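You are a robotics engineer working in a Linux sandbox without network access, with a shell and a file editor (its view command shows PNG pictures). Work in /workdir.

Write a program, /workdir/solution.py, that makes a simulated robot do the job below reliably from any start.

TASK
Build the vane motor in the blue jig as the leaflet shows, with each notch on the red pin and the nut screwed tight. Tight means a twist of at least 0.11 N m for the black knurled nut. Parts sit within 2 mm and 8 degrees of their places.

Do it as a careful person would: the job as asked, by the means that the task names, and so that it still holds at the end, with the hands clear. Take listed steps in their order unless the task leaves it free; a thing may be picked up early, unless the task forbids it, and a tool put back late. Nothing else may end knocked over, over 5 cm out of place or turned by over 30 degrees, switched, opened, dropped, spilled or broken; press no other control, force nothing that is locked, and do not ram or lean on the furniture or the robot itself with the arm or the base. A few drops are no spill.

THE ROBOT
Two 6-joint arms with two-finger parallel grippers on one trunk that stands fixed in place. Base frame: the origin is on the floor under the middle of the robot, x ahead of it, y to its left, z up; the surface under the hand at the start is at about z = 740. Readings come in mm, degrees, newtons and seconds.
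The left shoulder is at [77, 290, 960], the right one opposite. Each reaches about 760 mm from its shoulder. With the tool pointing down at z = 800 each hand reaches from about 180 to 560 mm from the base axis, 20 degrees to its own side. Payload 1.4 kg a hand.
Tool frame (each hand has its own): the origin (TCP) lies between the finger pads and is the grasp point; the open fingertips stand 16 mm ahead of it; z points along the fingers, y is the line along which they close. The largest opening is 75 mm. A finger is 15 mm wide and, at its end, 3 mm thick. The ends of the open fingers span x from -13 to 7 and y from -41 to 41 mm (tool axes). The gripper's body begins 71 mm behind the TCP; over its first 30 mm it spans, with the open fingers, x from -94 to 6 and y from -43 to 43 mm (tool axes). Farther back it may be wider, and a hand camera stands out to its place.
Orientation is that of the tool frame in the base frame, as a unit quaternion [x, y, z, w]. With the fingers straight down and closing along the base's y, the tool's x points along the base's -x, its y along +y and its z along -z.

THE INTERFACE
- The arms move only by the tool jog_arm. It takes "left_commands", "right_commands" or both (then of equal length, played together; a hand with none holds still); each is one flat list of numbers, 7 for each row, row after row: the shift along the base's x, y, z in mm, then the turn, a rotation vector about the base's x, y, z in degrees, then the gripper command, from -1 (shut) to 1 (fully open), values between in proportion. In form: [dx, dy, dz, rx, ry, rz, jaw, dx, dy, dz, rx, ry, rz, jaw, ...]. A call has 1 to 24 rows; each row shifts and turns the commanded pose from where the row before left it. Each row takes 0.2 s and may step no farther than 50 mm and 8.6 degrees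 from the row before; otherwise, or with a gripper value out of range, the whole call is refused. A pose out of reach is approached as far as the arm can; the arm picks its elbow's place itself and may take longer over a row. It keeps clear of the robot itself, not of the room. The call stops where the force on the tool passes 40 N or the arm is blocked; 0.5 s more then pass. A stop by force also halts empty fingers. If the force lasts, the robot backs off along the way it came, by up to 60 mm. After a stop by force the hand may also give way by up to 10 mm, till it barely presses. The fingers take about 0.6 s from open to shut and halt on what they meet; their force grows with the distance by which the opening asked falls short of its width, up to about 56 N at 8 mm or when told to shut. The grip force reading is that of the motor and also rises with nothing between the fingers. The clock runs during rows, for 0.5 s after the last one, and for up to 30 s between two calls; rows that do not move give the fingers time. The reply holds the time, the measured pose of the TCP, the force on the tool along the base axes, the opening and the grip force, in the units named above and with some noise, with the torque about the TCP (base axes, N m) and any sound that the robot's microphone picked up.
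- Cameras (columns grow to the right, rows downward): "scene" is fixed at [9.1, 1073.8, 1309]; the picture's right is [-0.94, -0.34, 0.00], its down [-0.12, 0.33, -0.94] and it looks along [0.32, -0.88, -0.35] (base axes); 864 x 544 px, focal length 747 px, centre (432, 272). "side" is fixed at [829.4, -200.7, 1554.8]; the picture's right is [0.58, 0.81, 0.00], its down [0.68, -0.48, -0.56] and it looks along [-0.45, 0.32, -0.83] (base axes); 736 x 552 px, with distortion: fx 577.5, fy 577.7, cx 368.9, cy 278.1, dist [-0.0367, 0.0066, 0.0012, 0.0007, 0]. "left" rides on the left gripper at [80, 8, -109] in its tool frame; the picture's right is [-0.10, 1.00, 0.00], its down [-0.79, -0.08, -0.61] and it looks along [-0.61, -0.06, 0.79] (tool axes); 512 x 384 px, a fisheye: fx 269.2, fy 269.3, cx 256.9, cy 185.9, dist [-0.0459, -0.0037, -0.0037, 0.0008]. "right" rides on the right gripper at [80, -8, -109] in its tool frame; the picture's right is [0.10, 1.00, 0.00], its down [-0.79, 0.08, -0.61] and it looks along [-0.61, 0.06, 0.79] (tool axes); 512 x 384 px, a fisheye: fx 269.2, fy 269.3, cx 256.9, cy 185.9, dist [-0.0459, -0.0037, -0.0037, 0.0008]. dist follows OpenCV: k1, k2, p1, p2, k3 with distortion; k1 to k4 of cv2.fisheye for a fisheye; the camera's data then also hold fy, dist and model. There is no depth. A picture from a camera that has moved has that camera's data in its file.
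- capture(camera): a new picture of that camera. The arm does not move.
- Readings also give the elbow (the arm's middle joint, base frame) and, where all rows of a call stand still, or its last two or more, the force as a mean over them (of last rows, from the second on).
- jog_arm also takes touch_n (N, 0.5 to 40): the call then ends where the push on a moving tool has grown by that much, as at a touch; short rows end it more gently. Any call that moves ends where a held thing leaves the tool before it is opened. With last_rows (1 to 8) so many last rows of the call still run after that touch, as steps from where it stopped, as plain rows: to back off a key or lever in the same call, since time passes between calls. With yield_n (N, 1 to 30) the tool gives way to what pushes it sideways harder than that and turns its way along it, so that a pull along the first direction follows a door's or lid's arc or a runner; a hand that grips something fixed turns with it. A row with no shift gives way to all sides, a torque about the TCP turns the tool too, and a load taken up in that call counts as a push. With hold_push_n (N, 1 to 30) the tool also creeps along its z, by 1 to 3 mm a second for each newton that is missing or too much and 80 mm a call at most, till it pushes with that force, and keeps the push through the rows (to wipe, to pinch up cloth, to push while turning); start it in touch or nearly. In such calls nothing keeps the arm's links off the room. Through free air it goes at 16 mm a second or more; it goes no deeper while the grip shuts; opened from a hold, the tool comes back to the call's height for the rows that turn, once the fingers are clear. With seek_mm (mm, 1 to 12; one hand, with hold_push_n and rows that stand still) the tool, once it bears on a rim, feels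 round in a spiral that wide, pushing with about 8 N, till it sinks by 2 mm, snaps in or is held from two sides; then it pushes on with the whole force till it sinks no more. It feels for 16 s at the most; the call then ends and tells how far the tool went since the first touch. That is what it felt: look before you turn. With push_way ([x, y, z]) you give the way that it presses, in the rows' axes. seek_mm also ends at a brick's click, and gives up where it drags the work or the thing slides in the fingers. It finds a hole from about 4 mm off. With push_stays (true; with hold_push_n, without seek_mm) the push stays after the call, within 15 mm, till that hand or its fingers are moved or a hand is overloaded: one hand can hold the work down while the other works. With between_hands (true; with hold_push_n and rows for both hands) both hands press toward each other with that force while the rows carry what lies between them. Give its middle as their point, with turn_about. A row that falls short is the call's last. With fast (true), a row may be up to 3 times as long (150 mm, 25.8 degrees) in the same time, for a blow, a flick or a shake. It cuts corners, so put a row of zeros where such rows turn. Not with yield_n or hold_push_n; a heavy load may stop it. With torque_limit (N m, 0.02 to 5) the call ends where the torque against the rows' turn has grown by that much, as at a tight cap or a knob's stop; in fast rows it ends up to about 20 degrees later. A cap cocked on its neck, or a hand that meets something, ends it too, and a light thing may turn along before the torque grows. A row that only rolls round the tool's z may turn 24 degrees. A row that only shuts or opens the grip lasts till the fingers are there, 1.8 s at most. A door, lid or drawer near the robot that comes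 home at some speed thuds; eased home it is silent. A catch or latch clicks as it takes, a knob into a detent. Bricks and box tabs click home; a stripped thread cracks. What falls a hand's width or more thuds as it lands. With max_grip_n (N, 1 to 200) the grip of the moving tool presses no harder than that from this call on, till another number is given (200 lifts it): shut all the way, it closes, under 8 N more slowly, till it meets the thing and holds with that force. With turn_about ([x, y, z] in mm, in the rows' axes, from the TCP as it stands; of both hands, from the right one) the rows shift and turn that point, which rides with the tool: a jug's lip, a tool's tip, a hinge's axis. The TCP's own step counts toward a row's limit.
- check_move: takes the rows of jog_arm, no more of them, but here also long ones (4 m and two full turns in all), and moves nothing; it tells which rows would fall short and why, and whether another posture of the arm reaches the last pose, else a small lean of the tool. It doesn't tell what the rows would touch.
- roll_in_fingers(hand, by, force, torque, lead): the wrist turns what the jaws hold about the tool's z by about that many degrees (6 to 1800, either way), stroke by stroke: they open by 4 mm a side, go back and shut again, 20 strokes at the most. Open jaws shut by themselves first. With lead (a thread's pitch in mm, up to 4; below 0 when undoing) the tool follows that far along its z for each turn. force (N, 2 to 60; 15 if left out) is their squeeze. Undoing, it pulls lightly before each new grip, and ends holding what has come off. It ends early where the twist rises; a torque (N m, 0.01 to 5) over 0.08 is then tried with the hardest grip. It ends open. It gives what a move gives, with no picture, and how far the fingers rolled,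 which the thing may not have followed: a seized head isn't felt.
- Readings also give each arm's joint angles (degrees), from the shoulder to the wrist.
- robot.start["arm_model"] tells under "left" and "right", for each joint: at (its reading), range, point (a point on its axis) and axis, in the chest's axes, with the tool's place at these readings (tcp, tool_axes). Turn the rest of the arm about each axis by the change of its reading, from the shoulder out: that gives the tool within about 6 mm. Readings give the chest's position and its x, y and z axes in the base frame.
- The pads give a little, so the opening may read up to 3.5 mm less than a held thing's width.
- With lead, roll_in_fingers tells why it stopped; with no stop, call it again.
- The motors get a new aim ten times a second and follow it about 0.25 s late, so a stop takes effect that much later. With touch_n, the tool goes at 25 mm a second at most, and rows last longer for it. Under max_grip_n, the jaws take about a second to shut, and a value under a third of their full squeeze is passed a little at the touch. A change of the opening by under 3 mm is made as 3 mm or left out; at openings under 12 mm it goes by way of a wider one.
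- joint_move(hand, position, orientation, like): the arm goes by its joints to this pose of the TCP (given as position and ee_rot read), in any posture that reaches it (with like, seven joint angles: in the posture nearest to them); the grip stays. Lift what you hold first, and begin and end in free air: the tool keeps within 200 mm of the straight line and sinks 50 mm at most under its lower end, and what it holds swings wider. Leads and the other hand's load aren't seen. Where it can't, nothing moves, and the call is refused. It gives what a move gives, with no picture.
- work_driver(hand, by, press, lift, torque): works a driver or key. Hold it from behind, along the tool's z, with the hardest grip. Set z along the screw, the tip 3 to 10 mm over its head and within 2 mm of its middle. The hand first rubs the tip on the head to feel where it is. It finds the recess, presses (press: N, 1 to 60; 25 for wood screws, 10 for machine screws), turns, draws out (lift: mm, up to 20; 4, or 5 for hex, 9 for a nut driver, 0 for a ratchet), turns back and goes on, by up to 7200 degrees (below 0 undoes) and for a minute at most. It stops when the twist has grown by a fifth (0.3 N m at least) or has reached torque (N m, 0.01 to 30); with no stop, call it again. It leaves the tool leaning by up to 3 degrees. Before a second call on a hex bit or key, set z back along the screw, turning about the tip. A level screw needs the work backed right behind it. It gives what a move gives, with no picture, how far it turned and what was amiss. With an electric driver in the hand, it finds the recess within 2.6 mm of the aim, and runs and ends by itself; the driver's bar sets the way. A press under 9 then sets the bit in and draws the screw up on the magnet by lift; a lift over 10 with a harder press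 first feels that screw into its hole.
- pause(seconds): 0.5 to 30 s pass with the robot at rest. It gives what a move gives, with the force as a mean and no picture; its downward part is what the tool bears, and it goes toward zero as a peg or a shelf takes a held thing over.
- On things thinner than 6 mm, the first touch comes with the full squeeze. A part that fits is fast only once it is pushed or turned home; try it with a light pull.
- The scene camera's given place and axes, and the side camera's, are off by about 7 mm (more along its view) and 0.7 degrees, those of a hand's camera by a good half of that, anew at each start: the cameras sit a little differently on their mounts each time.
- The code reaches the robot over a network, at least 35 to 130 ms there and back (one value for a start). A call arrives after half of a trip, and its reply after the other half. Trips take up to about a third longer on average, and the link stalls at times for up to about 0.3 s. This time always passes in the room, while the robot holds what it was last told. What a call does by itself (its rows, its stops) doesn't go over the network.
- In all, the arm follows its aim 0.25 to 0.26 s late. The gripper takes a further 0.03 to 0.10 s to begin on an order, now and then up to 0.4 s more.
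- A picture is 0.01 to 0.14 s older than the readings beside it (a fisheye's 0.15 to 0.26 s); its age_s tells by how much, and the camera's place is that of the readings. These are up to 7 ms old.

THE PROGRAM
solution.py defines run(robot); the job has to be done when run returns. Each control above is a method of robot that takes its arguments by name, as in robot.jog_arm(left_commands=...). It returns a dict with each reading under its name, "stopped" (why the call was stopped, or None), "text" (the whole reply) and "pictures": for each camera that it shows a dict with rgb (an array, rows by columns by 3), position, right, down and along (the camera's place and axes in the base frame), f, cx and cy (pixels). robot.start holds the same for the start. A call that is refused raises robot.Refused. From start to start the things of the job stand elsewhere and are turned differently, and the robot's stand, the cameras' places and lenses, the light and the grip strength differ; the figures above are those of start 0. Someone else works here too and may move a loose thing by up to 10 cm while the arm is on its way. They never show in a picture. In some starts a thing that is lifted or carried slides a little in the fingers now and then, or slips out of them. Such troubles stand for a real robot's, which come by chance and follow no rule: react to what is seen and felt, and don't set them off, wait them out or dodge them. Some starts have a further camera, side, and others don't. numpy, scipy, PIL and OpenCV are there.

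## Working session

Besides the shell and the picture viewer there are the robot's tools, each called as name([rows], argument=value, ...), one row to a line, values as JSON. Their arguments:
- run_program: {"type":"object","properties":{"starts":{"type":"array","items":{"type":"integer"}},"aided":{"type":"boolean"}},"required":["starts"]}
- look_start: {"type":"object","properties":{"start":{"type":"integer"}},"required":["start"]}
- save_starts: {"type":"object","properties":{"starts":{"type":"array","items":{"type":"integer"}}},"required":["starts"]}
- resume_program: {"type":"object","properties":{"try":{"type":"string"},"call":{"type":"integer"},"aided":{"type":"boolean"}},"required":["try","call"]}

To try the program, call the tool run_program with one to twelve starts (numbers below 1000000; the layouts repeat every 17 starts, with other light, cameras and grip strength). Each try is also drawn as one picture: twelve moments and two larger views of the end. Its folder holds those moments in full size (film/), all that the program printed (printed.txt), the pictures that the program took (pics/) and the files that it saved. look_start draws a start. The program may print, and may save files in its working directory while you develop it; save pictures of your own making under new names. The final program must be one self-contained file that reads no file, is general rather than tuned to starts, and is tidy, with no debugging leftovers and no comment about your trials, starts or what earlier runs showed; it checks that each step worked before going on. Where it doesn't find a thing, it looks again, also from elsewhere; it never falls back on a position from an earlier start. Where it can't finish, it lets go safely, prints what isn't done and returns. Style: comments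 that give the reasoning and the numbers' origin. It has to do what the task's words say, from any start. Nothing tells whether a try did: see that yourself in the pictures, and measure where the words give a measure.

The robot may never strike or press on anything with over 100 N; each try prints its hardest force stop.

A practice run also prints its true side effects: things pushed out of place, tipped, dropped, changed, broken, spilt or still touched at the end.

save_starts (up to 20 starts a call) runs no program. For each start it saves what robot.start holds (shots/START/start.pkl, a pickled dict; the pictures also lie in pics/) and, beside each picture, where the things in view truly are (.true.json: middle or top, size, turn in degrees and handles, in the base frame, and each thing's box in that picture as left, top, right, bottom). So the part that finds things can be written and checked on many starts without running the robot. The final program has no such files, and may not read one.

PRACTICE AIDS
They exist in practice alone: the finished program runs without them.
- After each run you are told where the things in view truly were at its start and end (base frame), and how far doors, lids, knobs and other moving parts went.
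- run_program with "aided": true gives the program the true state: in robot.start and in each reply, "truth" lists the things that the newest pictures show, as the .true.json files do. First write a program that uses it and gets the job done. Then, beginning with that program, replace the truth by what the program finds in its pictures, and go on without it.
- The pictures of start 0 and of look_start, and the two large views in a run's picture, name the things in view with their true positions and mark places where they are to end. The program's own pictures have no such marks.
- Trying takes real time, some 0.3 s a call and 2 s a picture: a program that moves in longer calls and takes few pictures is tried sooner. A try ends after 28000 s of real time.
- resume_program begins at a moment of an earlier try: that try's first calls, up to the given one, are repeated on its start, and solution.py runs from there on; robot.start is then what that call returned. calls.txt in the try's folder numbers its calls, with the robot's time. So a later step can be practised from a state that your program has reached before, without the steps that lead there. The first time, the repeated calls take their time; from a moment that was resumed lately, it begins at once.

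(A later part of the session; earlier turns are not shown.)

```bash
cd /workdir && cat src/d_bench.py src/e_plan.py
```

```text
# ---------------------------------------------------------------- finding things, and calibrating on the jig

CELL = 1.5  # of the maps of the bench
GRID = np.stack(np.meshgrid(np.arange(100, 760, CELL), np.arange(-440, 440, CELL), [0.0],
                            indexing='ij'), -1)[:, :, 0]
ON_BENCH = spread([6, 6, 2.5], [0.6, 0.6, 6])  # doubt about a thing that stands on the bench


def ring(inner, outer, length=0, yaw=0):
    """A kernel that averages over a ring, or with a length over a band round a line."""
    line = np.arange(-int((outer + length / 2) / CELL), int((outer + length / 2) / CELL) + 1) * CELL
    place = (line[:, None] + 1j * line) * np.exp(-1j * np.radians(yaw))
    distance = np.hypot(np.maximum(np.abs(place.real) - length / 2, 0), place.imag)
    kernel = (distance >= inner) & (distance <= outer)
    return np.float32(kernel / kernel.sum()), np.angle(place)


class Map:
    """A picture laid onto the level plane at some height over the bench.

    Colours are logarithms relative to the green bench's, so light and colour cast drop out.
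    """

    def __init__(self, picture, height):
        pixels = picture.project(GRID + UP * (TABLE + height))
        self.rgb = sample(picture.rgb, pixels)
        # What lies far off or at a slant is too coarse to count much.
        far = np.linalg.norm(GRID + UP * TABLE - picture.camera[:3, 3], axis=2)
        self.weight = sample(picture.free, pixels) * np.float32(np.minimum(300 / far, 1) ** 4)
        colour = np.log(self.rgb + 8)
        near = self.weight > 0.5 * self.weight.max()
        if near.any():
            green = 2 * colour[..., 1] - colour[..., 0] - colour[..., 2]
            colour -= np.median(colour[near & (green >= np.percentile(green[near], 75))], axis=0)
        self.light = colour.mean(2)
        self.warm = colour[..., 0] - colour[..., 2]
        self.bare = np.float32((self.light < 0.45) & (np.abs(self.warm) < 0.2))
        self.edges = edge_field(self.rgb, 0.8)

    def mean(self, layer, *band):
        kernel = ring(*band)[0]
        seen = self.weight > 0
        return (cv2.filter2D(layer * seen, -1, kernel)
                / np.maximum(cv2.filter2D(np.float32(seen), -1, kernel), 0.6))

    def circle(self, radius):
        """Near 1 at the middle of a circular edge of this radius."""
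        kernel, angle = ring(radius - CELL / 2, radius + CELL / 2)
        edges = self.edges * (self.weight > 0)[..., None]
        return -(cv2.filter2D(edges[..., 0], -1, np.float32(kernel * np.cos(2 * angle)))
                 - cv2.filter2D(edges[..., 1], -1, np.float32(kernel * np.sin(2 * angle))))


# For each shape: the height of its top face, and how much each place of a map looks like it.
# The rotor's slots are edges that run across a circle of 14 mm, and so count below zero.
LOOKS = {
    JIG: (15, lambda m: ramp(m.mean(m.warm, 50, 75) - m.mean(m.warm, 0, 40), 0.1, 1.5)),
    HOLDER: (15, lambda m: np.max([m.mean(m.light, 0, 20, 145, yaw) - m.mean(np.abs(m.light), 34, 44, 145, yaw)
                                   for yaw in range(0, 180, 12)], axis=0) * 1.5),
    LOWER_PLATE: (10, lambda m: m.circle(29) * ramp(m.mean(m.warm, 17, 26), 0.1, 0.4)),
    BEARING: (8, lambda m: m.circle(14) * ramp(m.mean(m.warm, 8.5, 11.5) - m.mean(m.warm, 17, 22), 0, 0.2)
              * ramp(m.mean(m.warm, 17, 25), 0.6, 0.3)),
    CYLINDER: (24, lambda m: (m.circle(29) + cv2.dilate(m.circle(22.4), np.ones((3, 3)))) / 2
               * ramp(m.mean(np.abs(m.warm), 17, 27), 0.5, 0.2)),
    ROTOR: (49.5, lambda m: (m.circle(19.7) - m.circle(14)) * ramp(np.abs(m.mean(m.warm, 8, 18)), 0.6, 0.3)),
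    NUT: (16, lambda m: m.circle(13.4) * ramp(m.mean(m.light, 0, 12), 0.1, -0.4)),
}
LOOKS[UPPER_PLATE] = LOOKS[LOWER_PLATE]


def candidates(shape, pictures, count, taken=()):
    """The places that look most like the shape in all the pictures together."""
    height, likeness = LOOKS[shape]
    score = weight = 0
    for picture in pictures:
        view = Map(picture, height)
        like = likeness(view)
        if shape.radius < 30:  # the leaflet's drawings of parts have no bench round them
            like = like * ramp(view.mean(view.bare, 32, 48), 0.15, 0.4)
        # The widening lets pictures agree that are a few millimetres at odds.
        score = score + cv2.dilate(np.float32(like), np.ones((3, 3))) * view.weight
        weight = weight + view.weight
    score = cv2.GaussianBlur(score / (weight + 0.3), (0, 0), 1.2)
    for thing in taken:
        if thing.frame[2, 3] < TABLE + 7:
            score[thing.shape.covers(carry(inverse(thing.frame), GRID))] = 0
    places = []
    while len(places) < count and score.max() > 0.1:
        place = GRID.reshape(-1, 3)[score.argmax()]
        places.append((score.max(), upright(*place[:2], TABLE)))
        score[np.linalg.norm(GRID - place, axis=2) < min(1.6 * shape.radius, 70)] = 0
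    return places


class Calibration:
    """Works out both arms' errors, and the jig's place, from pictures of the jig and the fingers."""

    def __init__(self, arms):
        self.arms, self.jig, self.sightings = arms, None, []

    def add(self, picture, fit, of_jig):
        seen = inverse(picture.camera) @ fit.frame
        # Neighbouring samples err alike, hence 1.5 pixels where each is good to a fifth.
        noise = 1.5 ** 2 * np.linalg.inv(fit.information + np.diag(1 / spread(50, 20) ** 2))
        self.sightings.append((picture.arm, picture.joints, seen, noise, of_jig))
        for _ in range(2 if len(self.sightings) > 12 else 4):
            self.improve()
        picture.locate()

    def improve(self):
        """One Gauss-Newton step for the errors of both arms and the jig's x, y and yaw."""
        size = len(ERROR_SIZES)
        prior = 1 / np.r_[ERROR_SIZES, ERROR_SIZES, 100, 100, 1] ** 2
        normal = np.diag(prior)
        pull = -prior * np.r_[self.arms[0].errors, self.arms[1].errors, 0, 0, 0]
        for arm, joints, seen, noise, of_jig in self.sightings:
            tool = arm.truly(joints)
            camera = tool @ arm.eye()
            thing = camera @ seen
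            slopes = np.zeros((6, len(prior)))
            own = slopes[:, size * self.arms.index(arm):]
            own[:, EYE] = lever(thing[:3, 3] - camera[:3, 3]) @ np.kron(np.eye(2), tool[:3, :3])
            if of_jig:
                turns = lever(thing[:3, 3] - tool[:3, 3]) @ arm.chain(arm.true_joints(joints))[1]
                own[:, OFFSET], own[:, SAG], own[:3, BASE] = turns, turns * arm.levers(joints), np.eye(3)
                slopes[[0, 1, 5], [-3, -2, -1]] = -1
                noise = noise + np.radians(0.15) ** 2 * turns @ turns.T  # the joints' play
            error = gap(thing, self.jig if of_jig else tool)
            weight = np.linalg.inv(noise + np.diag(spread(0.25, 0.1) ** 2))
            normal += slopes.T @ weight @ slopes
            pull += slopes.T @ weight @ error
        step = np.linalg.solve(normal, pull)
        for arm, change in zip(self.arms, (step[:size], step[size:-3])):
            arm.errors = arm.errors + change
        if self.jig is not None:
            self.jig = moved(self.jig, np.r_[step[-3:-1], 0, 0, 0, step[-1]])

    def see_fingers(self, picture):
        """The open fingers' outline tells where the camera sits on the hand."""
        picture.locate()
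        guesses = [picture.tool @ pose((x, y, 0)) for x in (-3, 0, 3) for y in (-3, 0, 3)]
        fit = best_fit(picture.fingers, guesses, picture, spread(4, 0.5), reach=6)
        if fit.support > 0.6:
            self.add(picture, fit, False)
        return fit

    def see_jig(self, picture, guesses):
        """Fits the jig where the arm's errors are still large; it must show its red pin."""
        picture.locate()
        fit = best_fit(JIG, guesses, picture, spread(15, 3), reach=6)
        pin = picture.colours(carry(fit.frame, [[*RED_PIN, z] for z in range(30, 62, 4)]))
        red = (pin[:, 0] > 1.15 * pin[:, 1]).mean()
        if fit.count < 200 or fit.support < 0.5 or red < 0.3:
            return None
        if self.jig is None:
            self.jig = upright(*fit.frame[:2, 3], TABLE, yaw_of(fit.frame))
        self.add(picture, fit, True)
        return fit

    def seek_jig(self, picture):
        """Looks for the jig anywhere in one picture, or near its place once that is known."""
        picture.locate()
        if self.jig is not None:
            known = any(arm is picture.arm and of_jig for arm, *_, of_jig in self.sightings)
            if picture.shows(carry(self.jig, JIG.points)).mean() < 0.5:
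                return None
            return self.see_jig(picture, search(JIG, self.jig, [picture], 14 if known else 50, 2.5,
                                                (0,) if known else (-5, 0, 5))[:2])
        for _, place in candidates(JIG, [picture], 2):
            found = search(JIG, place, [picture], 15, 2.5, range(0, 180, 5))[:2]
            fit = self.see_jig(picture, [f @ upright(0, 0, 0, yaw) for f in found for yaw in (0, 180)])
            if fit:
                return fit
        return None


# ---------------------------------------------------------------- planning the grips

class Part:
    """How a shape is held.

    width: across the fingers. tips: how far the fingertips stay over its foot. top: where the
    gripped wall ends. period: the turn after which it is the same again (0 if it is round).
    weight: in N, from its size and its metal.
    """

    def __init__(self, width, tips, top, period, weight):
        self.width, self.tips, self.top, self.period, self.weight = width, tips, top, period, weight
        self.wide, self.ajar = min(75, width + 14), width + 8  # the openings to take it and to let go


PARTS = {BEARING: Part(28, 3, 8, 0, 0.3), LOWER_PLATE: Part(58, 3, 10, 360, 2), UPPER_PLATE: Part(58, 3, 10, 360, 2),
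         CYLINDER: Part(58, 12, 24, 360, 2), ROTOR: Part(39.4, 35, 49.5, 90, 2.2), VANE: Part(4, 17, 23, 180, 0),
         NUT: Part(26.8, 7, 16, 0, 0.4)}
LEANS = (-8, 0, 8, 16, 24, 30, 36)  # beyond these the camera comes down among the parts
YAW_STEP = 6


class Seat:
    """Where a thing is to go, with some heights over that place.

    clear: its foot passes over all that is near. gate: it meets the first close fit.
    loose: it may be let go. aim: the hand makes for this; 4 mm too deep press it down with 2 N.
    play: how far it can be off at the gate, along its x and y.
    """

    def __init__(self, frame, clear=0.0, gate=0.0, loose=1.5, aim=-4.0, play=(0.6, 0.6)):
        self.frame, self.clear, self.gate, self.loose, self.aim, self.play = frame, clear, gate, loose, aim, play

    def at(self, frame):
        return Seat(frame, self.clear, self.gate, self.loose, self.aim, self.play)


class Way:
    """One move of a thing: one of its grips, and the seat, turned the way that the thing arrives."""

    def __init__(self, cost, thing, grips, grip, seat):
        self.cost, self.thing, self.grips, self.grip, self.seat = cost, thing, grips, grip, seat
        self.arm, self.hold = grips.kinds[grip[0]][0], grips.holds[grip]  # hold: the tool in the thing's frame


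class Grips:
    """All the ways to hold one shape: a row for each arm and lean, a column for each yaw."""

    def __init__(self, arms, shape):
        self.shape, self.part = shape, PARTS[shape]
        self.step = 180 if shape is VANE else YAW_STEP
        # A round thing touches each finger along one upright line. A leaning finger reaches
        # lowest with its front corner, so that line is brought nearer to it. A flat vane can
        # be held by either corner, which keeps the fingers away from the rotor's shaft.
        self.kinds = [(arm, lean, across) for arm in arms for lean in LEANS
                      for across in ((3, -3, 6, -5) if shape is VANE else (1 + lean / 12,))]
        self.holds = np.array([[self.hold(yaw, lean, across) for yaw in range(0, 360, self.step)]
                               for _, lean, across in self.kinds])

    def hold(self, yaw, lean, across):
        """across: where the thing's axis crosses the fingertips' edge, along the tool's x."""
        axes = tool_axes(yaw, lean)
        x, y, z = axes @ [across, 0, 16]
        return pose([-x, -y, self.part.tips - (z if self.shape is VANE else (TIPS @ axes[2]).min())], axes)

    def costs(self, frame, rises, opening, obstacles):
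        """How awkward each grip is with the thing there and at these heights over it; inf if it can't be."""
        foot = raised(frame, rises[0])
        far = np.linalg.norm(obstacles[:, :2] - foot[:2, 3], axis=1)
        above = obstacles[:, 2] - foot[2, 3] - self.part.tips + 6 * (self.shape is VANE)
        # Near the tips the fingers are slim; the hand spreads out only higher up.
        near = np.r_[obstacles[(above > 0) & (far < np.minimum(opening / 2 + 35 + 3 * above, 200))], [[0, 0, 0]]]
        table = []
        for (arm, lean, across), holds in zip(self.kinds, self.holds):
            joints, room = arm.joints_for(np.array([raised(frame, rise) @ holds for rise in rises]))
            cost = (ramp(np.degrees(joints[..., 2]), 50, 15) + ramp(room, 10, 3)).max(0) + abs(lean - 1) / 20
            cost += 0.4 * (abs(across) > 4)
            cost[room.min(0) < 3] = np.inf
            for k in np.flatnonzero(np.isfinite(cost)):
                points = carry(inverse(foot @ holds[k]), near)
                clear = min(Fingers(width).clearance(points) for width in (opening, self.part.width))
                cost[k] += 3 * ramp(clear, 6, 1.5) if clear > 1.5 else np.inf
            table.append(cost)
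        return np.array(table)

    def taking(self, frame, obstacles):
        local = carry(inverse(frame), obstacles)
        covered = (self.shape.covers(local, -1) & (local[:, 2] > self.shape.high[2] + 3)).any()
        return self.costs(frame, (0, 20), self.part.wide, obstacles) + 10 * covered * (frame[2, 3] < TABLE + 10)

    def putting(self, seat, obstacles):
        return self.costs(seat.frame, (max(1.5, seat.aim), seat.clear + 6), self.part.ajar, obstacles)

    def turns(self):
        """The shifts of the columns that leave the thing as it is."""
        return range(0, 360 // self.step, max(1, self.part.period // self.step))

    def best_way(self, thing, seat, taking, putting, turns):
        """The cheapest way by two tables of costs, with the seat turned by one of the given shifts."""
        total = np.array([taking + np.roll(putting, -turn, 1) for turn in turns])
        turn, kind, yaw = np.unravel_index(total.argmin(), total.shape)
        return Way(total.min(), thing, self, (kind, yaw), seat.at(seat.frame @ upright(0, 0, 0, turns[turn] * self.step)))

    def by_way_of(self, thing, stop, taking, stopping, putting):
        """The first leg of the cheapest way that sets the thing down at a stop and takes it anew."""
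        putting = np.min([np.roll(putting, -turn, 1) for turn in self.turns()], axis=0)
        ways = []
        for turn in range(360 // self.step):
            ways.append(self.best_way(thing, stop, taking, stopping, [turn]))
            ways[-1].cost += (np.roll(stopping, -turn, 1) + putting).min()
        return min(ways, key=lambda way: way.cost)
```

```bash
cd /workdir && cat src/f_survey.py
```

```text
# ---------------------------------------------------------------- what lies where

# Poses from which the left hand sees its half of the bench: x, y, z, yaw and lean.
# They keep clear of a leaflet that stands as near as 500 mm. The right hand's are mirrored.
OVERVIEWS = ((250, 180, 950, 0, 0), (370, 160, 940, -10, 5), (450, 140, 930, -15, 15), (400, 60, 930, -35, 15))
PARKED = (250, 330, 950, 0, 0)
LOOSE = (HOLDER, LOWER_PLATE, UPPER_PLATE, BEARING, BEARING, CYLINDER, ROTOR, NUT)


def own_pose(arm, x, y, z, yaw, lean):
    return pose((x, y * arm.side, z), tool_axes(yaw * arm.side, lean))


def best_views(thing, pictures, count):
    """The pictures that show most of a thing from nearest by."""
    def merit(picture):
        shown = picture.shows(carry(thing.frame, thing.shape.points)).mean()
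        return shown ** 2 / np.linalg.norm(picture.camera[:3, 3] - thing.frame[:3, 3]) ** 2
    return sorted(pictures, key=merit)[::-1][:count]


def locate(shape, guess, picture, span, yaws=(0,), blockers=()):
    """Fits a thing that stands on the bench within span of the guess, turned by about one of the yaws."""
    step = max(1.2, np.linalg.norm(picture.camera[:3, 3] - guess[:3, 3]) / 130)
    notched = shape in (LOWER_PLATE, UPPER_PLATE, CYLINDER)
    guesses = search(shape, guess, [picture], span, step, (0,) if notched else yaws)
    fit = best_fit(shape, guesses[:3], picture, ON_BENCH, blockers=blockers)
    if notched and len(yaws) > 1:  # a notch is too small to be sought before the rim is found
        guesses = search(shape, fit.frame, [picture], 1, 1, yaws, 400)
        fit = best_fit(shape, guesses[:3], picture, ON_BENCH, blockers=blockers)
    return fit


def all_yaws(shape):
    if shape is HOLDER:
        return range(0, 360, 5)
    return range(0, PARTS[shape].period or 1, 3 if PARTS[shape].period == 360 else 10)


class Bench:
    """Keeps the jig, the parts in it, and the loose things."""

    def __init__(self, arms):
        self.arms, self.calibration = arms, Calibration(arms)
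        self.loose, self.built = [], []
        self.holder, self.corners = None, None

    def stack(self, jig):
        """The parts built in so far, for a pose of the jig."""
        return [Thing(part.shape, jig @ part.frame) for part in self.built]

    def things(self, but=None):
        jig = self.calibration.jig
        return [Thing(JIG, jig), *self.stack(jig), *(t for t in self.loose if t is not but)]

    def obstacles(self, but=None):
        """Points on all things, and on a wall that leans as the leaflet does, just behind them all."""
        wall = [[self.corners[1, 0] + 15 + 0.73 * height, y, TABLE + height]
                for height in range(0, 260, 10) for y in range(-300, 300, 15)]
        return np.concatenate([carry(t.frame, t.shape.seen_from(np.array([300, 0, 3000.0]))[0])
                               for t in self.things(but)] + [wall])

    def park(self, arm):
        if apart(arm.tool(), own_pose(arm, *PARKED)) > 40:
            arm.travel(own_pose(arm, *PARKED))

    def call(self, arm):
        """Makes room for one arm to work."""
        self.park(self.arms[arm is self.arms[0]])

    def overview(self, arm):
        self.call(arm)
        arm.set_jaw(75)
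        pictures = []
        for view in OVERVIEWS:
            arm.travel(own_pose(arm, *view))
            pictures.append(arm.look())
        return pictures

    def calibrate(self, arm):
        """Takes pictures of the fingers and the jig from many sides; returns them all."""
        pictures = self.overview(arm)
        for picture in pictures:
            self.calibration.see_fingers(picture)
        for picture in pictures[::-1]:
            self.calibration.seek_jig(picture)
        if self.calibration.jig is None:
            return pictures
        for view in self.views_of(arm, raised(self.calibration.jig, 20), 4):
            arm.travel(view)
            pictures.append(arm.look())
            fit = self.calibration.seek_jig(pictures[-1])
            print('  jig view', view[:3, 3].round(), fit and (fit.count, round(fit.support, 2), gap(fit.frame, self.calibration.jig)[:3].round(1)))  # DEBUG
        return pictures

    def views_of(self, arm, target, count):
        """Poses at a safe height that show the target beside the fingertips, from far-apart sides."""
        views = []
        for yaw in range(-135, 136, 15):
            for lean in (0, 15, 30):
                axes = tool_axes(yaw, lean)
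                eye, sight = axes @ arm.mount[:3, 3], axes @ [-0.37, 0, 0.93]
                distance = (SAFE + 30 + eye[2] - target[2, 3]) / -sight[2]
                view = pose(target[:3, 3] - distance * sight - eye, axes)
                if arm.joints_for(view)[1] > 6:
                    views.append((yaw, lean, view))
        chosen = views[:1]
        while len(chosen) < min(count, len(views)):
            chosen.append(max(views, key=lambda v: min(np.hypot(v[0] - c[0], 2 * (v[1] - c[1])) for c in chosen)))
        return [view for *_, view in sorted(chosen, key=lambda v: v[0])]

    def spot(self, shape, pictures, but=None):
        """The thing of this shape that the pictures show best and that is not known yet."""
        best, others = (0.2, None), [thing for thing in self.things(but) if thing.slot is None]
        for score, place in candidates(shape, pictures, 3, others):
            fits = [locate(shape, place, picture, 20 if shape is HOLDER else 6, all_yaws(shape), others)
                    for picture in best_views(Thing(shape, place), pictures, 2)]
            # From afar a bearing's rings blur into one another, but no other thing has their colours.
            merit = score + (score if shape is BEARING else np.mean([f.support for f in fits])) - 0.5
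            if shape is LOWER_PLATE or shape is UPPER_PLATE:
                merit += (1 if shape is UPPER_PLATE else -1) * (self.pocket(fits[0].frame, pictures) - 0.5)
            print('   ', shape.name, place[:2, 3], round(score, 2), [(round(f.support, 2), round(yaw_of(f.frame))) for f in fits], round(merit, 2))  # DEBUG
            if merit > best[0]:
                fit = max(fits, key=lambda f: f.support)
                best = merit, fit.frame if fit.support > 0.6 else place
        return best[1]

    @staticmethod
    def pocket(frame, pictures):
        """How well the rim of a bearing pocket shows on a plate."""
        return np.mean([Fit(UPPER_PLATE, frame, [picture], ON_BENCH).support_of(3)
                        for picture in best_views(Thing(UPPER_PLATE, frame), pictures, 3)])

    def survey(self):
        """Calibrates both arms and finds every loose thing."""
        pictures = [picture for arm in self.arms for picture in self.calibrate(arm)]
        if self.calibration.jig is None:
            raise Trouble('the jig is not in sight')
        for picture in pictures:
            picture.locate()
        for shape in LOOSE:
            frame = self.spot(shape, pictures)
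            if frame is None:
                raise Trouble(f'the {shape.name} is not in sight')
            self.loose.append(Thing(shape, upright(*frame[:2, 3], TABLE, yaw_of(frame))))
        points = np.concatenate([carry(thing.frame, thing.shape.points) for thing in self.things()])
        self.corners = np.array([points.min(0), points.max(0)])  # all within is the green bench
        self.holder = self.loose[0]
        self.loose += [Thing(VANE, None, slot) for slot in VANE_SLOTS]
        self.update(self.holder, self.holder.frame)

    def update(self, thing, frame):
        """Stands a thing upright at a fitted pose, by the least turn that its symmetry allows."""
        period = 360 if thing is self.holder else PARTS[thing.shape].period
        turn = wrapped(yaw_of(frame) - yaw_of(thing.frame), period) if period else 0
        thing.frame = upright(*frame[:3, 3], yaw_of(thing.frame) + turn)
        for vane in self.loose:
            if vane.slot is not None:
                vane.frame = self.holder.frame @ upright(vane.slot, 0, 4, 90)

    def check(self, thing, picture, span, turned=False):
        """Fits a thing again near its known place, and tells whether it is there."""
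        if thing is self.holder or thing.slot is not None:
            # The holder's long edges fix a vane far better than its own short ones do.
            vanes = [vane for vane in self.loose if vane.slot is not None]
            shape = Shape('holder', *HOLDER.prisms, *(Prism((4, 10), 4, 27, (vane.slot, 0)) for vane in vanes))
            others = [other for other in self.things(self.holder) if other not in vanes]
            thing, fit = self.holder, locate(shape, self.holder.frame, picture, span,
                                             (-6, -3, 0, 3, 6) if turned else (0,), others)
        else:
            fit = locate(thing.shape, thing.frame, picture, span,
                         all_yaws(thing.shape) if turned else (0,), self.things(thing))
        print('   check', thing.shape.name, fit.count, round(fit.support, 2), report(gap(thing.frame, fit.frame)), 'z', round(fit.frame[2, 3], 1))  # DEBUG
        there = fit.support > 0.55 and fit.count > 20
        if there:
            self.update(thing, fit.frame)
        return there

    def check_round(self, thing, picture):
        """Like check, from higher up; the neighbours are fitted too, so that the fingers can avoid them."""
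        for other in self.loose:
            near = apart(other.frame, thing.frame) < 70 + other.shape.radius
            if near and other is not thing and other.slot is None and (other is not self.holder or thing.slot is None):
                self.check(other, picture, 14)
        return self.check(thing, picture, 16, True)

    def seek(self, thing):
        """Looks for a thing that has been moved: first round its last place, then all over the bench."""
        thing = thing if thing.slot is None else self.holder
        arms = sorted(self.arms, key=lambda arm: -arm.side * thing.frame[1, 3])
        pictures = []
        for near, arm in itertools.product((True, False), arms):
            self.call(arm)
            for view in self.views_of(arm, thing.frame, 3) if near else [own_pose(arm, *v) for v in OVERVIEWS]:
                arm.set_jaw(75)
                arm.travel(view)
                pictures.append(arm.look())
            frame = self.spot(thing.shape, pictures, thing) if pictures else None
            if frame is not None:
                return self.update(thing, upright(*frame[:2, 3], TABLE, yaw_of(frame)))
        raise Trouble(f'the {thing.shape.name} is not in sight')

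    def stops(self, thing):
        """Free places on the bench, well apart, where a thing can be set down for a while."""
        places = GRID[::8, ::8].reshape(-1, 3)
        places = places[((places > self.corners[0] + 25) & (places < self.corners[1] - 25))[:, :2].all(1)]
        for other in self.things(thing):
            places = places[~other.shape.covers(carry(inverse(other.frame), places), thing.shape.radius + 20)]
        # Both arms reach best about 350 mm ahead of the robot, midway between them.
        chosen = []
        for place in sorted(places, key=lambda place: np.hypot(place[0] - 350, place[1] / 2)):
            if len(chosen) < 8 and all(np.linalg.norm(place - other) > 60 for other in chosen):
                chosen.append(place)
        return [upright(*place[:2], TABLE, yaw) for place in chosen
                for yaw in ((0, 45, 90, 135) if thing.shape is VANE else (0,))]
```

```bash
cd /workdir && cat src/g_job.py; cat build.py; cat dev/off.py
```

```text
# ---------------------------------------------------------------- taking a thing and seating it

def report(twist):  # DEBUG
    return (twist * [1, 1, 1, 57.3, 57.3, 57.3]).round(1)  # DEBUG


class Lost(Trouble):
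    """The thing is neither in the fingers nor where it was."""


class Hole:
    """Where round the believed place the way in may lie, given the spots that were tried in vain."""

    SPOTS = np.stack(np.meshgrid(*[np.arange(-3, 3.1, 0.25)] * 2), -1).reshape(-1, 2)

    def __init__(self, play):
        self.play, self.chance = play, np.exp(-0.5 * (self.SPOTS ** 2).sum(1))

    def missed(self, spot):
        self.chance *= 1 - 0.6 * np.exp(-0.5 * (((self.SPOTS - spot) / self.play) ** 2).sum(1))

    def likeliest(self):
        return self.SPOTS[self.chance.argmax()]


class Hand:
    """One arm's dealings with one thing."""

    def __init__(self, bench, way):
        self.bench, self.way, self.arm, self.thing = bench, way, way.arm, way.thing
        self.shape, self.part = way.thing.shape, PARTS[way.thing.shape]
        self.held = inverse(way.hold)  # the thing in the tool frame
        self.jig = bench.calibration.jig  # as this hand's newest picture shows it
        self.seat = way.seat
        self.place = inverse(self.jig) @ way.seat.frame

    def holding(self):
        """The pads give, so the opening reads up to 3.5 mm under the width."""
        return self.arm.jaw == -1 and max(1.5, self.part.width - 4.5) < self.arm.opening < self.part.width + 2

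    def hover(self):
        """Looks down on the thing from the safe height."""
        self.bench.call(self.arm)
        self.arm.set_jaw(75)
        frame = self.thing.frame
        self.arm.travel(raised(frame @ self.way.hold, max(30, SAFE - frame[2, 3] - self.part.tips)))
        if not self.bench.check_round(self.thing, self.arm.look()):
            raise Lost(f'the {self.shape.name} is not where it was')

    def take(self):
        arm, part, hold = self.arm, self.part, self.way.hold
        arm.set_jaw(part.wide)
        arm.travel(raised(self.thing.frame @ hold, part.top - part.tips + 6))
        if not self.bench.check(self.thing, arm.look(), 5):
            raise Lost(f'the {self.shape.name} is not where it was')
        arm.line(self.thing.frame @ hold, 50)
        # The fingers centre the thing between them, and the picture tells where it sits along
        # them. But a thin part needs the right height, and a vane needs the right corner.
        allowed = np.array([1.0 if self.shape is VANE else 2.0, 2.5, 1.2 if part.top - part.tips < 8 else 2.5])
        for attempt in range(6):
            miss = gap(self.thing.frame @ hold, arm.tool())
            along = np.r_[(miss[:3] @ upright(0, 0, 0, heading(arm.tool()))[:3, :3])]
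            print('   at', along.round(1), report(miss)[3:])  # DEBUG
            if (np.abs(along) < allowed * (1 + attempt / 5)).all():
                break
            if np.abs(along[:2]).max() < 4 and abs(along[2]) < allowed[2]:
                arm.peck(self.thing.frame @ hold, TIPS.mean(0), 0, False)
            else:
                arm.drop_in(self.thing.frame @ hold)
        arm.grip(0)
        arm.play(max_grip_n=200)
        print('   gripped', arm.opening, arm.reply[arm.hand + '_finger_force'])  # DEBUG
        picture = arm.look()
        if not self.holding():
            raise Lost(f'the fingers shut without the {self.shape.name}')
        if self.thing.slot is not None:
            self.bench.check(self.thing, picture, 4)
        self.held = inverse(picture.tool) @ self.thing.frame
        self.held[1, 3] = 0
        self.see_held(picture, True)
        self.thing.slot, arm.load = None, part.weight

    def see_held(self, picture, anew=False):
        """Measures how the thing sits in the fingers. It can slide along the pads and swing between them."""
        if not self.holding():
            raise Lost(f'the {self.shape.name} is not in the fingers')
        doubt, axes = spread([1, 0.5, 0.7], [0.7, 1.5, 1.5]), picture.tool[:3, :3]
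        fit = Fit(self.shape, picture.tool @ self.held, [picture], doubt, axes)
        if anew or fit.support < 0.75:
            guesses = [picture.tool @ pose((x, 0, z)) @ self.held for x in (-4, -2, 0, 2, 4) for z in (0, 2.5)[:2 - anew]]
            other = best_fit(self.shape, guesses, picture, doubt, axes=axes)
            fit = other if other.support > fit.support + 0.05 else fit
        held = inverse(picture.tool) @ fit.frame
        print('   held', fit.count, round(fit.support, 2), report(gap(self.held, held)), 'total', report(gap(inverse(self.way.hold), held)))  # DEBUG
        LOG.notes.append(('held', len(LOG.log), self.shape.name, inverse(picture.camera) @ fit.frame, inverse(picture.camera) @ picture.tool @ self.held))  # DEBUG
        if self.shape is not VANE and fit.support > 0.5:
            self.held = held

    def see_jig(self, picture, span=0):
        """Fits the jig, so that the arm's remaining errors drop out of the place of the seat."""
        blockers = self.bench.stack(self.jig) + [Thing(self.shape, picture.tool @ self.held)] * self.holding()
        guesses = [self.jig] + (search(JIG, self.jig, [picture], span, 1.5) if span else [])
        fit = best_fit(JIG, guesses, picture, spread(3, 0.7), blockers=blockers, reach=6)
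        print('   jig', fit.count, round(fit.support, 2), report(gap(self.jig, fit.frame)), 'tilt', round(tilt_of(fit.frame), 2))  # DEBUG
        LOG.notes.append(('jig', len(LOG.log), 'jig', inverse(picture.camera) @ fit.frame))  # DEBUG
        if fit.support > 0.5:
            self.jig = fit.frame
        if self.shape is VANE:  # the rotor has some play in its socket
            rotor = self.bench.built[2]
            blockers = [thing for thing in blockers if thing.shape is not ROTOR]
            fit = Fit(ROTOR, self.jig @ rotor.frame, [picture], spread([0.7, 0.7, 0.3], [0.2, 0.2, 4]), blockers=blockers)
            print('   rotor', fit.count, round(fit.support, 2), report(gap(self.jig @ rotor.frame, fit.frame)))  # DEBUG
            if fit.support > 0.6:
                frame = inverse(self.jig) @ fit.frame
                frame = upright(*np.clip(frame[:2, 3], -0.8, 0.8), rotor.frame[2, 3], yaw_of(frame))
                self.place, rotor.frame = frame @ inverse(rotor.frame) @ self.place, frame

    def see(self, span=0):
        picture = self.arm.look()
        self.see_held(picture)
        self.see_jig(picture, span)

    def target(self, rise, spot=(0, 0)):
        """The tool's pose that holds the thing this far over its seat."""
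        return self.jig @ self.place @ pose((*spot, rise)) @ inverse(self.held)

    def miss(self):
        """How far the thing is from its seat, as a twist in the seat's axes."""
        return gap(np.eye(4), inverse(self.jig @ self.place) @ self.arm.tool() @ self.held)

    def insert(self):
        """Pecks at the gate until the thing goes in, and so on at every later ledge, until it is seated."""
        arm, seat = self.arm, self.seat
        arm.travel(self.target(seat.clear + 7), self.part.tips)
        self.see(8)
        if seat.clear > seat.gate:
            arm.line(self.target(seat.gate + 6), 60)
            self.see()
        ledge, hole, blocked = seat.gate, Hole(seat.play), False
        for attempt in range(24):
            miss, spot = self.miss(), hole.likeliest()
            askew = np.hypot(*(miss[:2] - spot)) > 3.5 or np.degrees(np.hypot(*miss[3:5])) > (3 if self.shape is VANE else 1.5) + attempt / 8
            print('  over', round(ledge, 1), report(miss), spot, 'askew' * int(askew))  # DEBUG
            if askew:
                arm.drop_in(self.target(ledge + 4, spot))
                blocked = False
            else:
                blocked |= miss[2] < ledge + 1.5
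                arm.peck(self.target(ledge, spot), self.held[:3, 3], min(8, ledge - seat.aim), blocked)
                print('  peck', report(self.miss()), arm.reply[arm.hand + '_ft_force'])  # DEBUG
                while seat.loose < (rise := self.miss()[2]) < ledge - 1.8:
                    ledge, hole = rise, Hole(seat.play)
                    arm.line(self.target(max(rise - 14, seat.aim)), 40, False)
                    print('  lower', report(self.miss()), arm.reply[arm.hand + '_ft_force'])  # DEBUG
                blocked = True
            self.see()
            if self.miss()[2] < seat.loose:
                return
            if blocked:
                hole.missed(self.miss()[:2])
        raise Trouble(f'the {self.shape.name} does not go in')

    def set_down(self, seat):
        """Stands the thing on the bench, going down until it no longer follows."""
        self.place = inverse(self.jig) @ seat.frame
        self.arm.travel(self.target(12), self.part.tips)
        for depth in (-5, -12):
            self.arm.line(self.target(depth), 30, False)
            if self.miss()[2] > depth + 3:
                break
        self.let_go()

    def let_go(self):
        """Opens the fingers a little and draws them straight up, clear of the thing."""
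        arm = self.arm
        self.thing.frame = arm.tool() @ self.held
        self.bench.update(self.thing, self.thing.frame)
        arm.load = 0
        arm.grip(self.part.ajar)
        arm.line(raised(arm.tool(), max(25, self.shape.high[2] - self.part.tips + 10)), 60)
        arm.grip(75)
        arm.play()

    def verify(self):
        """Looks whether the part lies home; if so it counts as built in."""
        picture = self.arm.look()
        self.see_jig(picture)
        home = self.jig @ self.place
        fit = best_fit(self.shape, [raised(home, rise) for rise in (0, 2, 4)], picture,
                       spread([0.7, 0.7, 1.5], [2, 2, 4]), blockers=[Thing(JIG, self.jig), *self.bench.stack(self.jig)])
        print('  placed', fit.count, round(fit.support, 2), report(gap(home, fit.frame)), [(t['centre'], t['yaw'], t['tilt']) for t in self.arm.robot.log[-1][2].get('truth', []) if t['name'].split()[-1] in self.shape.name and t['centre'][2] > 760])  # DEBUG
        LOG.notes.append(('placed', len(LOG.log), self.shape.name, inverse(picture.camera) @ fit.frame))  # DEBUG
        self.bench.loose.remove(self.thing)
        yaw = yaw_of(inverse(self.jig) @ fit.frame) if self.shape is ROTOR else yaw_of(self.place)
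        self.bench.built.append(Thing(self.shape, upright(*self.place[:3, 3], yaw)))


# ---------------------------------------------------------------- the job

def stacked(height, clear, gate, loose=1.5):
    """A seat on the jig's axis, from heights over the bench."""
    return Seat(upright(0, 0, height), clear - height, gate - height, loose)


# The leaflet's order. The posts end at 67, the rotor's body at 57.5, its shaft at 70.5, its thread
# at 84. A bearing sinks 4 mm into its pocket, where the fingers cannot follow; a vane is let go
# 4 to 7 mm deep in its slot, and slides the rest of the way.
STEPS = [(BEARING, stacked(20, 67, 24, 3)), (LOWER_PLATE, stacked(24, 67, 67)), (ROTOR, stacked(8, 34, 34)),
         (CYLINDER, stacked(34, 84, 67)), *[(VANE, Seat(None, 23.3, 23.3, 19.5, 17, (1.0, 0.5)))] * 4,
         (UPPER_PLATE, stacked(58, 84, 70.5)), (BEARING, stacked(64, 84, 70.5, 3)), (NUT, stacked(72, 84, 84, 13))]


class Job:
    def __init__(self, robot):
        self.arms = [Arm(robot, hand) for hand in ('left', 'right')]
        self.bench = Bench(self.arms)
        self.hand = None

    def seats(self, shape, seat):
        """The places that are still open for this shape."""
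        jig = self.bench.calibration.jig
        if shape is not VANE:
            return [seat.at(jig @ seat.frame)]
        slots = [self.bench.built[2].frame @ upright(0, 0, 26.2, yaw) @ pose((14.7, 0, 0)) for yaw in range(0, 360, 90)]
        return [seat.at(jig @ slot) for slot in slots if all(apart(slot, part.frame) > 7 for part in self.bench.built)]

    def plan(self, shape, seat):
        """The next move: straight into the jig, or if that is too awkward, to a stop on the bench."""
        bench, grips, seats = self.bench, Grips(self.arms, shape), self.seats(shape, seat)
        things = [thing for thing in bench.loose if thing.shape is shape]
        taking = [grips.taking(thing.frame, bench.obstacles(thing)) for thing in things]
        putting = [grips.putting(seat, bench.obstacles(things[0])) for seat in seats]
        ways = [[grips.best_way(thing, seat, take, put, grips.turns()) for seat, put in zip(seats, putting)]
                for thing, take in zip(things, taking)]
        order = min(itertools.permutations(range(len(things)), len(seats)),
                    key=lambda order: sum(min(ways[t][s].cost, 20) for s, t in enumerate(order)))
        s, t = min(enumerate(order), key=lambda pair: ways[pair[1]][pair[0]].cost)
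        best, thing = ways[t][s], things[t]
        # A stop is a second move, which counts as much as a cost of 3.
        if best.cost > taking[t].min() + putting[s].min() + 3:
            for stop in bench.stops(thing):
                stopping = grips.taking(stop, bench.obstacles(thing))
                way = grips.by_way_of(thing, Seat(stop), taking[t], stopping, putting[s])
                way.cost += 3
                best = min(best, way, key=lambda way: way.cost)
        if best.cost == np.inf:
            raise Trouble(f'no arm can bring the {shape.name} to the jig')
        best.taking = taking[t][best.grip]
        return best

    def move(self, shape, seat):
        """Makes one move; the plan is made anew if the close look shows things otherwise."""
        for _ in range(3):
            way = self.plan(shape, seat)
            print('==', shape.name, 'call', LOG.base + len(LOG.log), way.arm.hand, way.grips.kinds[way.grip[0]][1:], 'cost', round(way.cost, 1), 'at', way.thing.frame[:2, 3].round(), 'to', way.seat.frame[:3, 3].round(), 'yaws', [round(heading(f @ way.hold)) for f in (way.thing.frame, way.seat.frame)])  # DEBUG
            self.hand = hand = Hand(self.bench, way)
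            hand.hover()
            if way.grips.taking(way.thing.frame, self.bench.obstacles(way.thing))[way.grip] < way.taking + 0.8:
                break
        hand.take()
        if way.seat.gate == 0:
            return hand.set_down(way.seat)
        checkpoint(self)  # DEBUG
        hand.insert()
        if shape is NUT:
            checkpoint(self)  # DEBUG
            raise KeyboardInterrupt  # DEBUG
        hand.let_go()
        hand.verify()

    def build(self):
        if not self.bench.loose:
            self.bench.survey()
        while len(self.bench.built) < len(STEPS):
            checkpoint(self)  # DEBUG
            self.move(*STEPS[len(self.bench.built)])


def run(robot):
    job = Job(robot) if not RESUME else resumed(robot)
    try:
        job.build()
    except Trouble as trouble:
        print('Not done:', trouble)
"""build.py [final | RUN CALL] [extra=file]: joins src/*.py into solution.py"""
import sys,glob,base64,zlib,re
args=[a for a in sys.argv[1:] if '=' not in a]; extra=[a.split('=')[1] for a in sys.argv[1:] if a.startswith('extra=')]
s=''.join(open(f).read() for f in sorted(glob.glob('src/*.py')))
if args==['final']:
    s=''.join(l for l in s.splitlines(True) if not l.rstrip().endswith('# DEBUG')).replace(' if not RESUME else resumed(robot)','')
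    s=re.sub(r'\n{4,}','\n\n\n',s)
else:
    s=s.replace('print(','_say(').replace("_say('Not done","_tell('Not done")
    s+='\nRESUME=%r\n'%((int(args[1]),base64.b64encode(zlib.compress(open(f'runs/{args[0]}/ck_{args[1]}.pkl','rb').read()))) if args else None,)
    s+="_F=[]\ndef _say(*a,**k):\n    if not _F: _F.append(open('trace.txt','w'))\n    print(*a,file=_F[0],flush=True,**k)\ndef _tell(*a): _say(*a); print(*a)\n"
    s+=''.join(open(f).read().replace('print(','_say(') for f in extra)+open('dev/wrap.py').read()
open('solution.py','w').write(s); compile(s,'solution.py','exec')
import pickle,time,sys,glob,re
for f in sorted(glob.glob('/workdir/src/*.py')): exec(compile(open(f).read(),f,'exec'))
np.set_printoptions(precision=2,suppress=True,linewidth=200)
def load(run):
    st,log,notes=pickle.load(open(f'/workdir/runs/{run}/log.pkl','rb'))
    class R: start=st
    arms=[Arm(R,h) for h in('left','right')]; pics=[]
    for i,(name,k,r) in enumerate(log):
        if name=='capture':
            A=arms[k['camera']=='right']; p=Picture(A,r['pictures'][A.hand]); p.call=i+1; pics.append(p)
        elif 'left_position' in r:
            for A in arms: A.note(r)
    return st,log,notes,arms,pics
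def draw(p,items,centre=None,half=90,scale=4,gamma=.7):
    if centre is None: x0,y0,x1,y1=0,0,512,280
    else:
        u=p.project(np.array(centre,float)[None])[0]; x0=int(np.clip(u[0]-half,0,512-2*half)); y0=int(np.clip(u[1]-half,0,384-2*half)); x1,y1=x0+2*half,y0+2*half
    im=cv2.resize(((p.rgb[y0:y1,x0:x1]/255)**gamma*255).astype(np.uint8),None,fx=scale,fy=scale,interpolation=cv2.INTER_CUBIC)
    for k,(sh,fr,*bl) in enumerate(items):
        P=usable_edges(sh,fr,p,bl[0] if bl else ())[0]
        for u in p.project(carry(fr,P))[::2]: cv2.circle(im,tuple(int(v) for v in np.round((u-[x0,y0]+.5)*scale-.5)),1,[(255,0,255),(0,255,0),(255,255,0)][k%3],-1)
    return im
def save(ims,cols,name='/workdir/pics/f.png'):
    ims=list(ims)
    while len(ims)%cols: ims.append(ims[0]*0)
    cv2.imwrite(name,np.vstack([np.hstack(ims[i:i+cols]) for i in range(0,len(ims),cols)])[...,::-1])
import io
def ck(run,n):
    class U(pickle.Unpickler):
        def persistent_load(s,k): return globals().get(k)
    return U(open(f'/workdir/runs/{run}/ck_{n}.pkl','rb')).load()[0]
def pictures_of(run,job,first=0,last=10**6):
    st,log,notes=pickle.load(open(f'/workdir/runs/{run}/log.pkl','rb')); pics={}
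    for i,(name,k,r) in enumerate(log):
        if name=='capture':
            if first<=i+1<=last: A=job.arms[k['camera']=='right']; pics[i+1]=Picture(A,r['pictures'][A.hand]); pics[i+1].truth=r.get('truth')
        elif 'left_position' in r and i<last:
            for A in job.arms: A.note(r)
    return log,notes,pics
def scatter(x,y,title,xr,yr,c=None,size=(400,330)):
    im=np.full((size[1],size[0],3),255,np.uint8); P=lambda a,b:(int((a-xr[0])/(xr[1]-xr[0])*size[0]),int((yr[1]-b)/(yr[1]-yr[0])*size[1]))
    for v in np.arange(np.ceil(xr[0]),xr[1]): cv2.line(im,P(v,yr[0]),P(v,yr[1]),(220,)*3 if v else (120,)*3)
    for v in np.arange(np.ceil(yr[0]*2)/2,yr[1],.5): cv2.line(im,P(xr[0],v),P(xr[1],v),(220,)*3 if v else (120,)*3)
    for i,(a,b) in enumerate(zip(x,y)):
        t=0.5 if c is None else float(np.clip(c[i],0,1)); cv2.circle(im,P(a,b),2,(int(255*t),int(160*(1-abs(2*t-1))),int(255*(1-t))),-1)
    cv2.putText(im,title,(4,14),0,.5,(0,0,0),1); cv2.rectangle(im,(0,0),(size[0]-1,size[1]-1),(0,0,0)); return im
SURVEYS={s:glob.glob(f'/workdir/runs/01[56]_start{102+s}')[0].split('/')[-1] for s in range(17)}
def things_of(truths):
    T={}
    for tr in truths:
        for t in (tr or []): T[(t['name'],round(t['centre'][0]/6),round(t['centre'][1]/6))]=t
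    out=[]
    for (n,*_),t in T.items():
        c=t['centre']
        sh={'ball bearing':BEARING,'black knurled nut':NUT,'bronze end plate':LOWER_PLATE if t.get('tilt',0)>90 else UPPER_PLATE,'dark motor cylinder':CYLINDER,'slotted rotor':ROTOR,'fibre vane':VANE,'nylon parts holder':HOLDER}.get(n)
        if sh and not any(o.shape is sh and np.hypot(*(o.frame[:2,3]-c[:2]))<5 for o in out): out.append(Thing(sh,upright(c[0],c[1],744 if sh is VANE else 740,t['yaw']+(-90 if sh is HOLDER else 180))))
    return out
```

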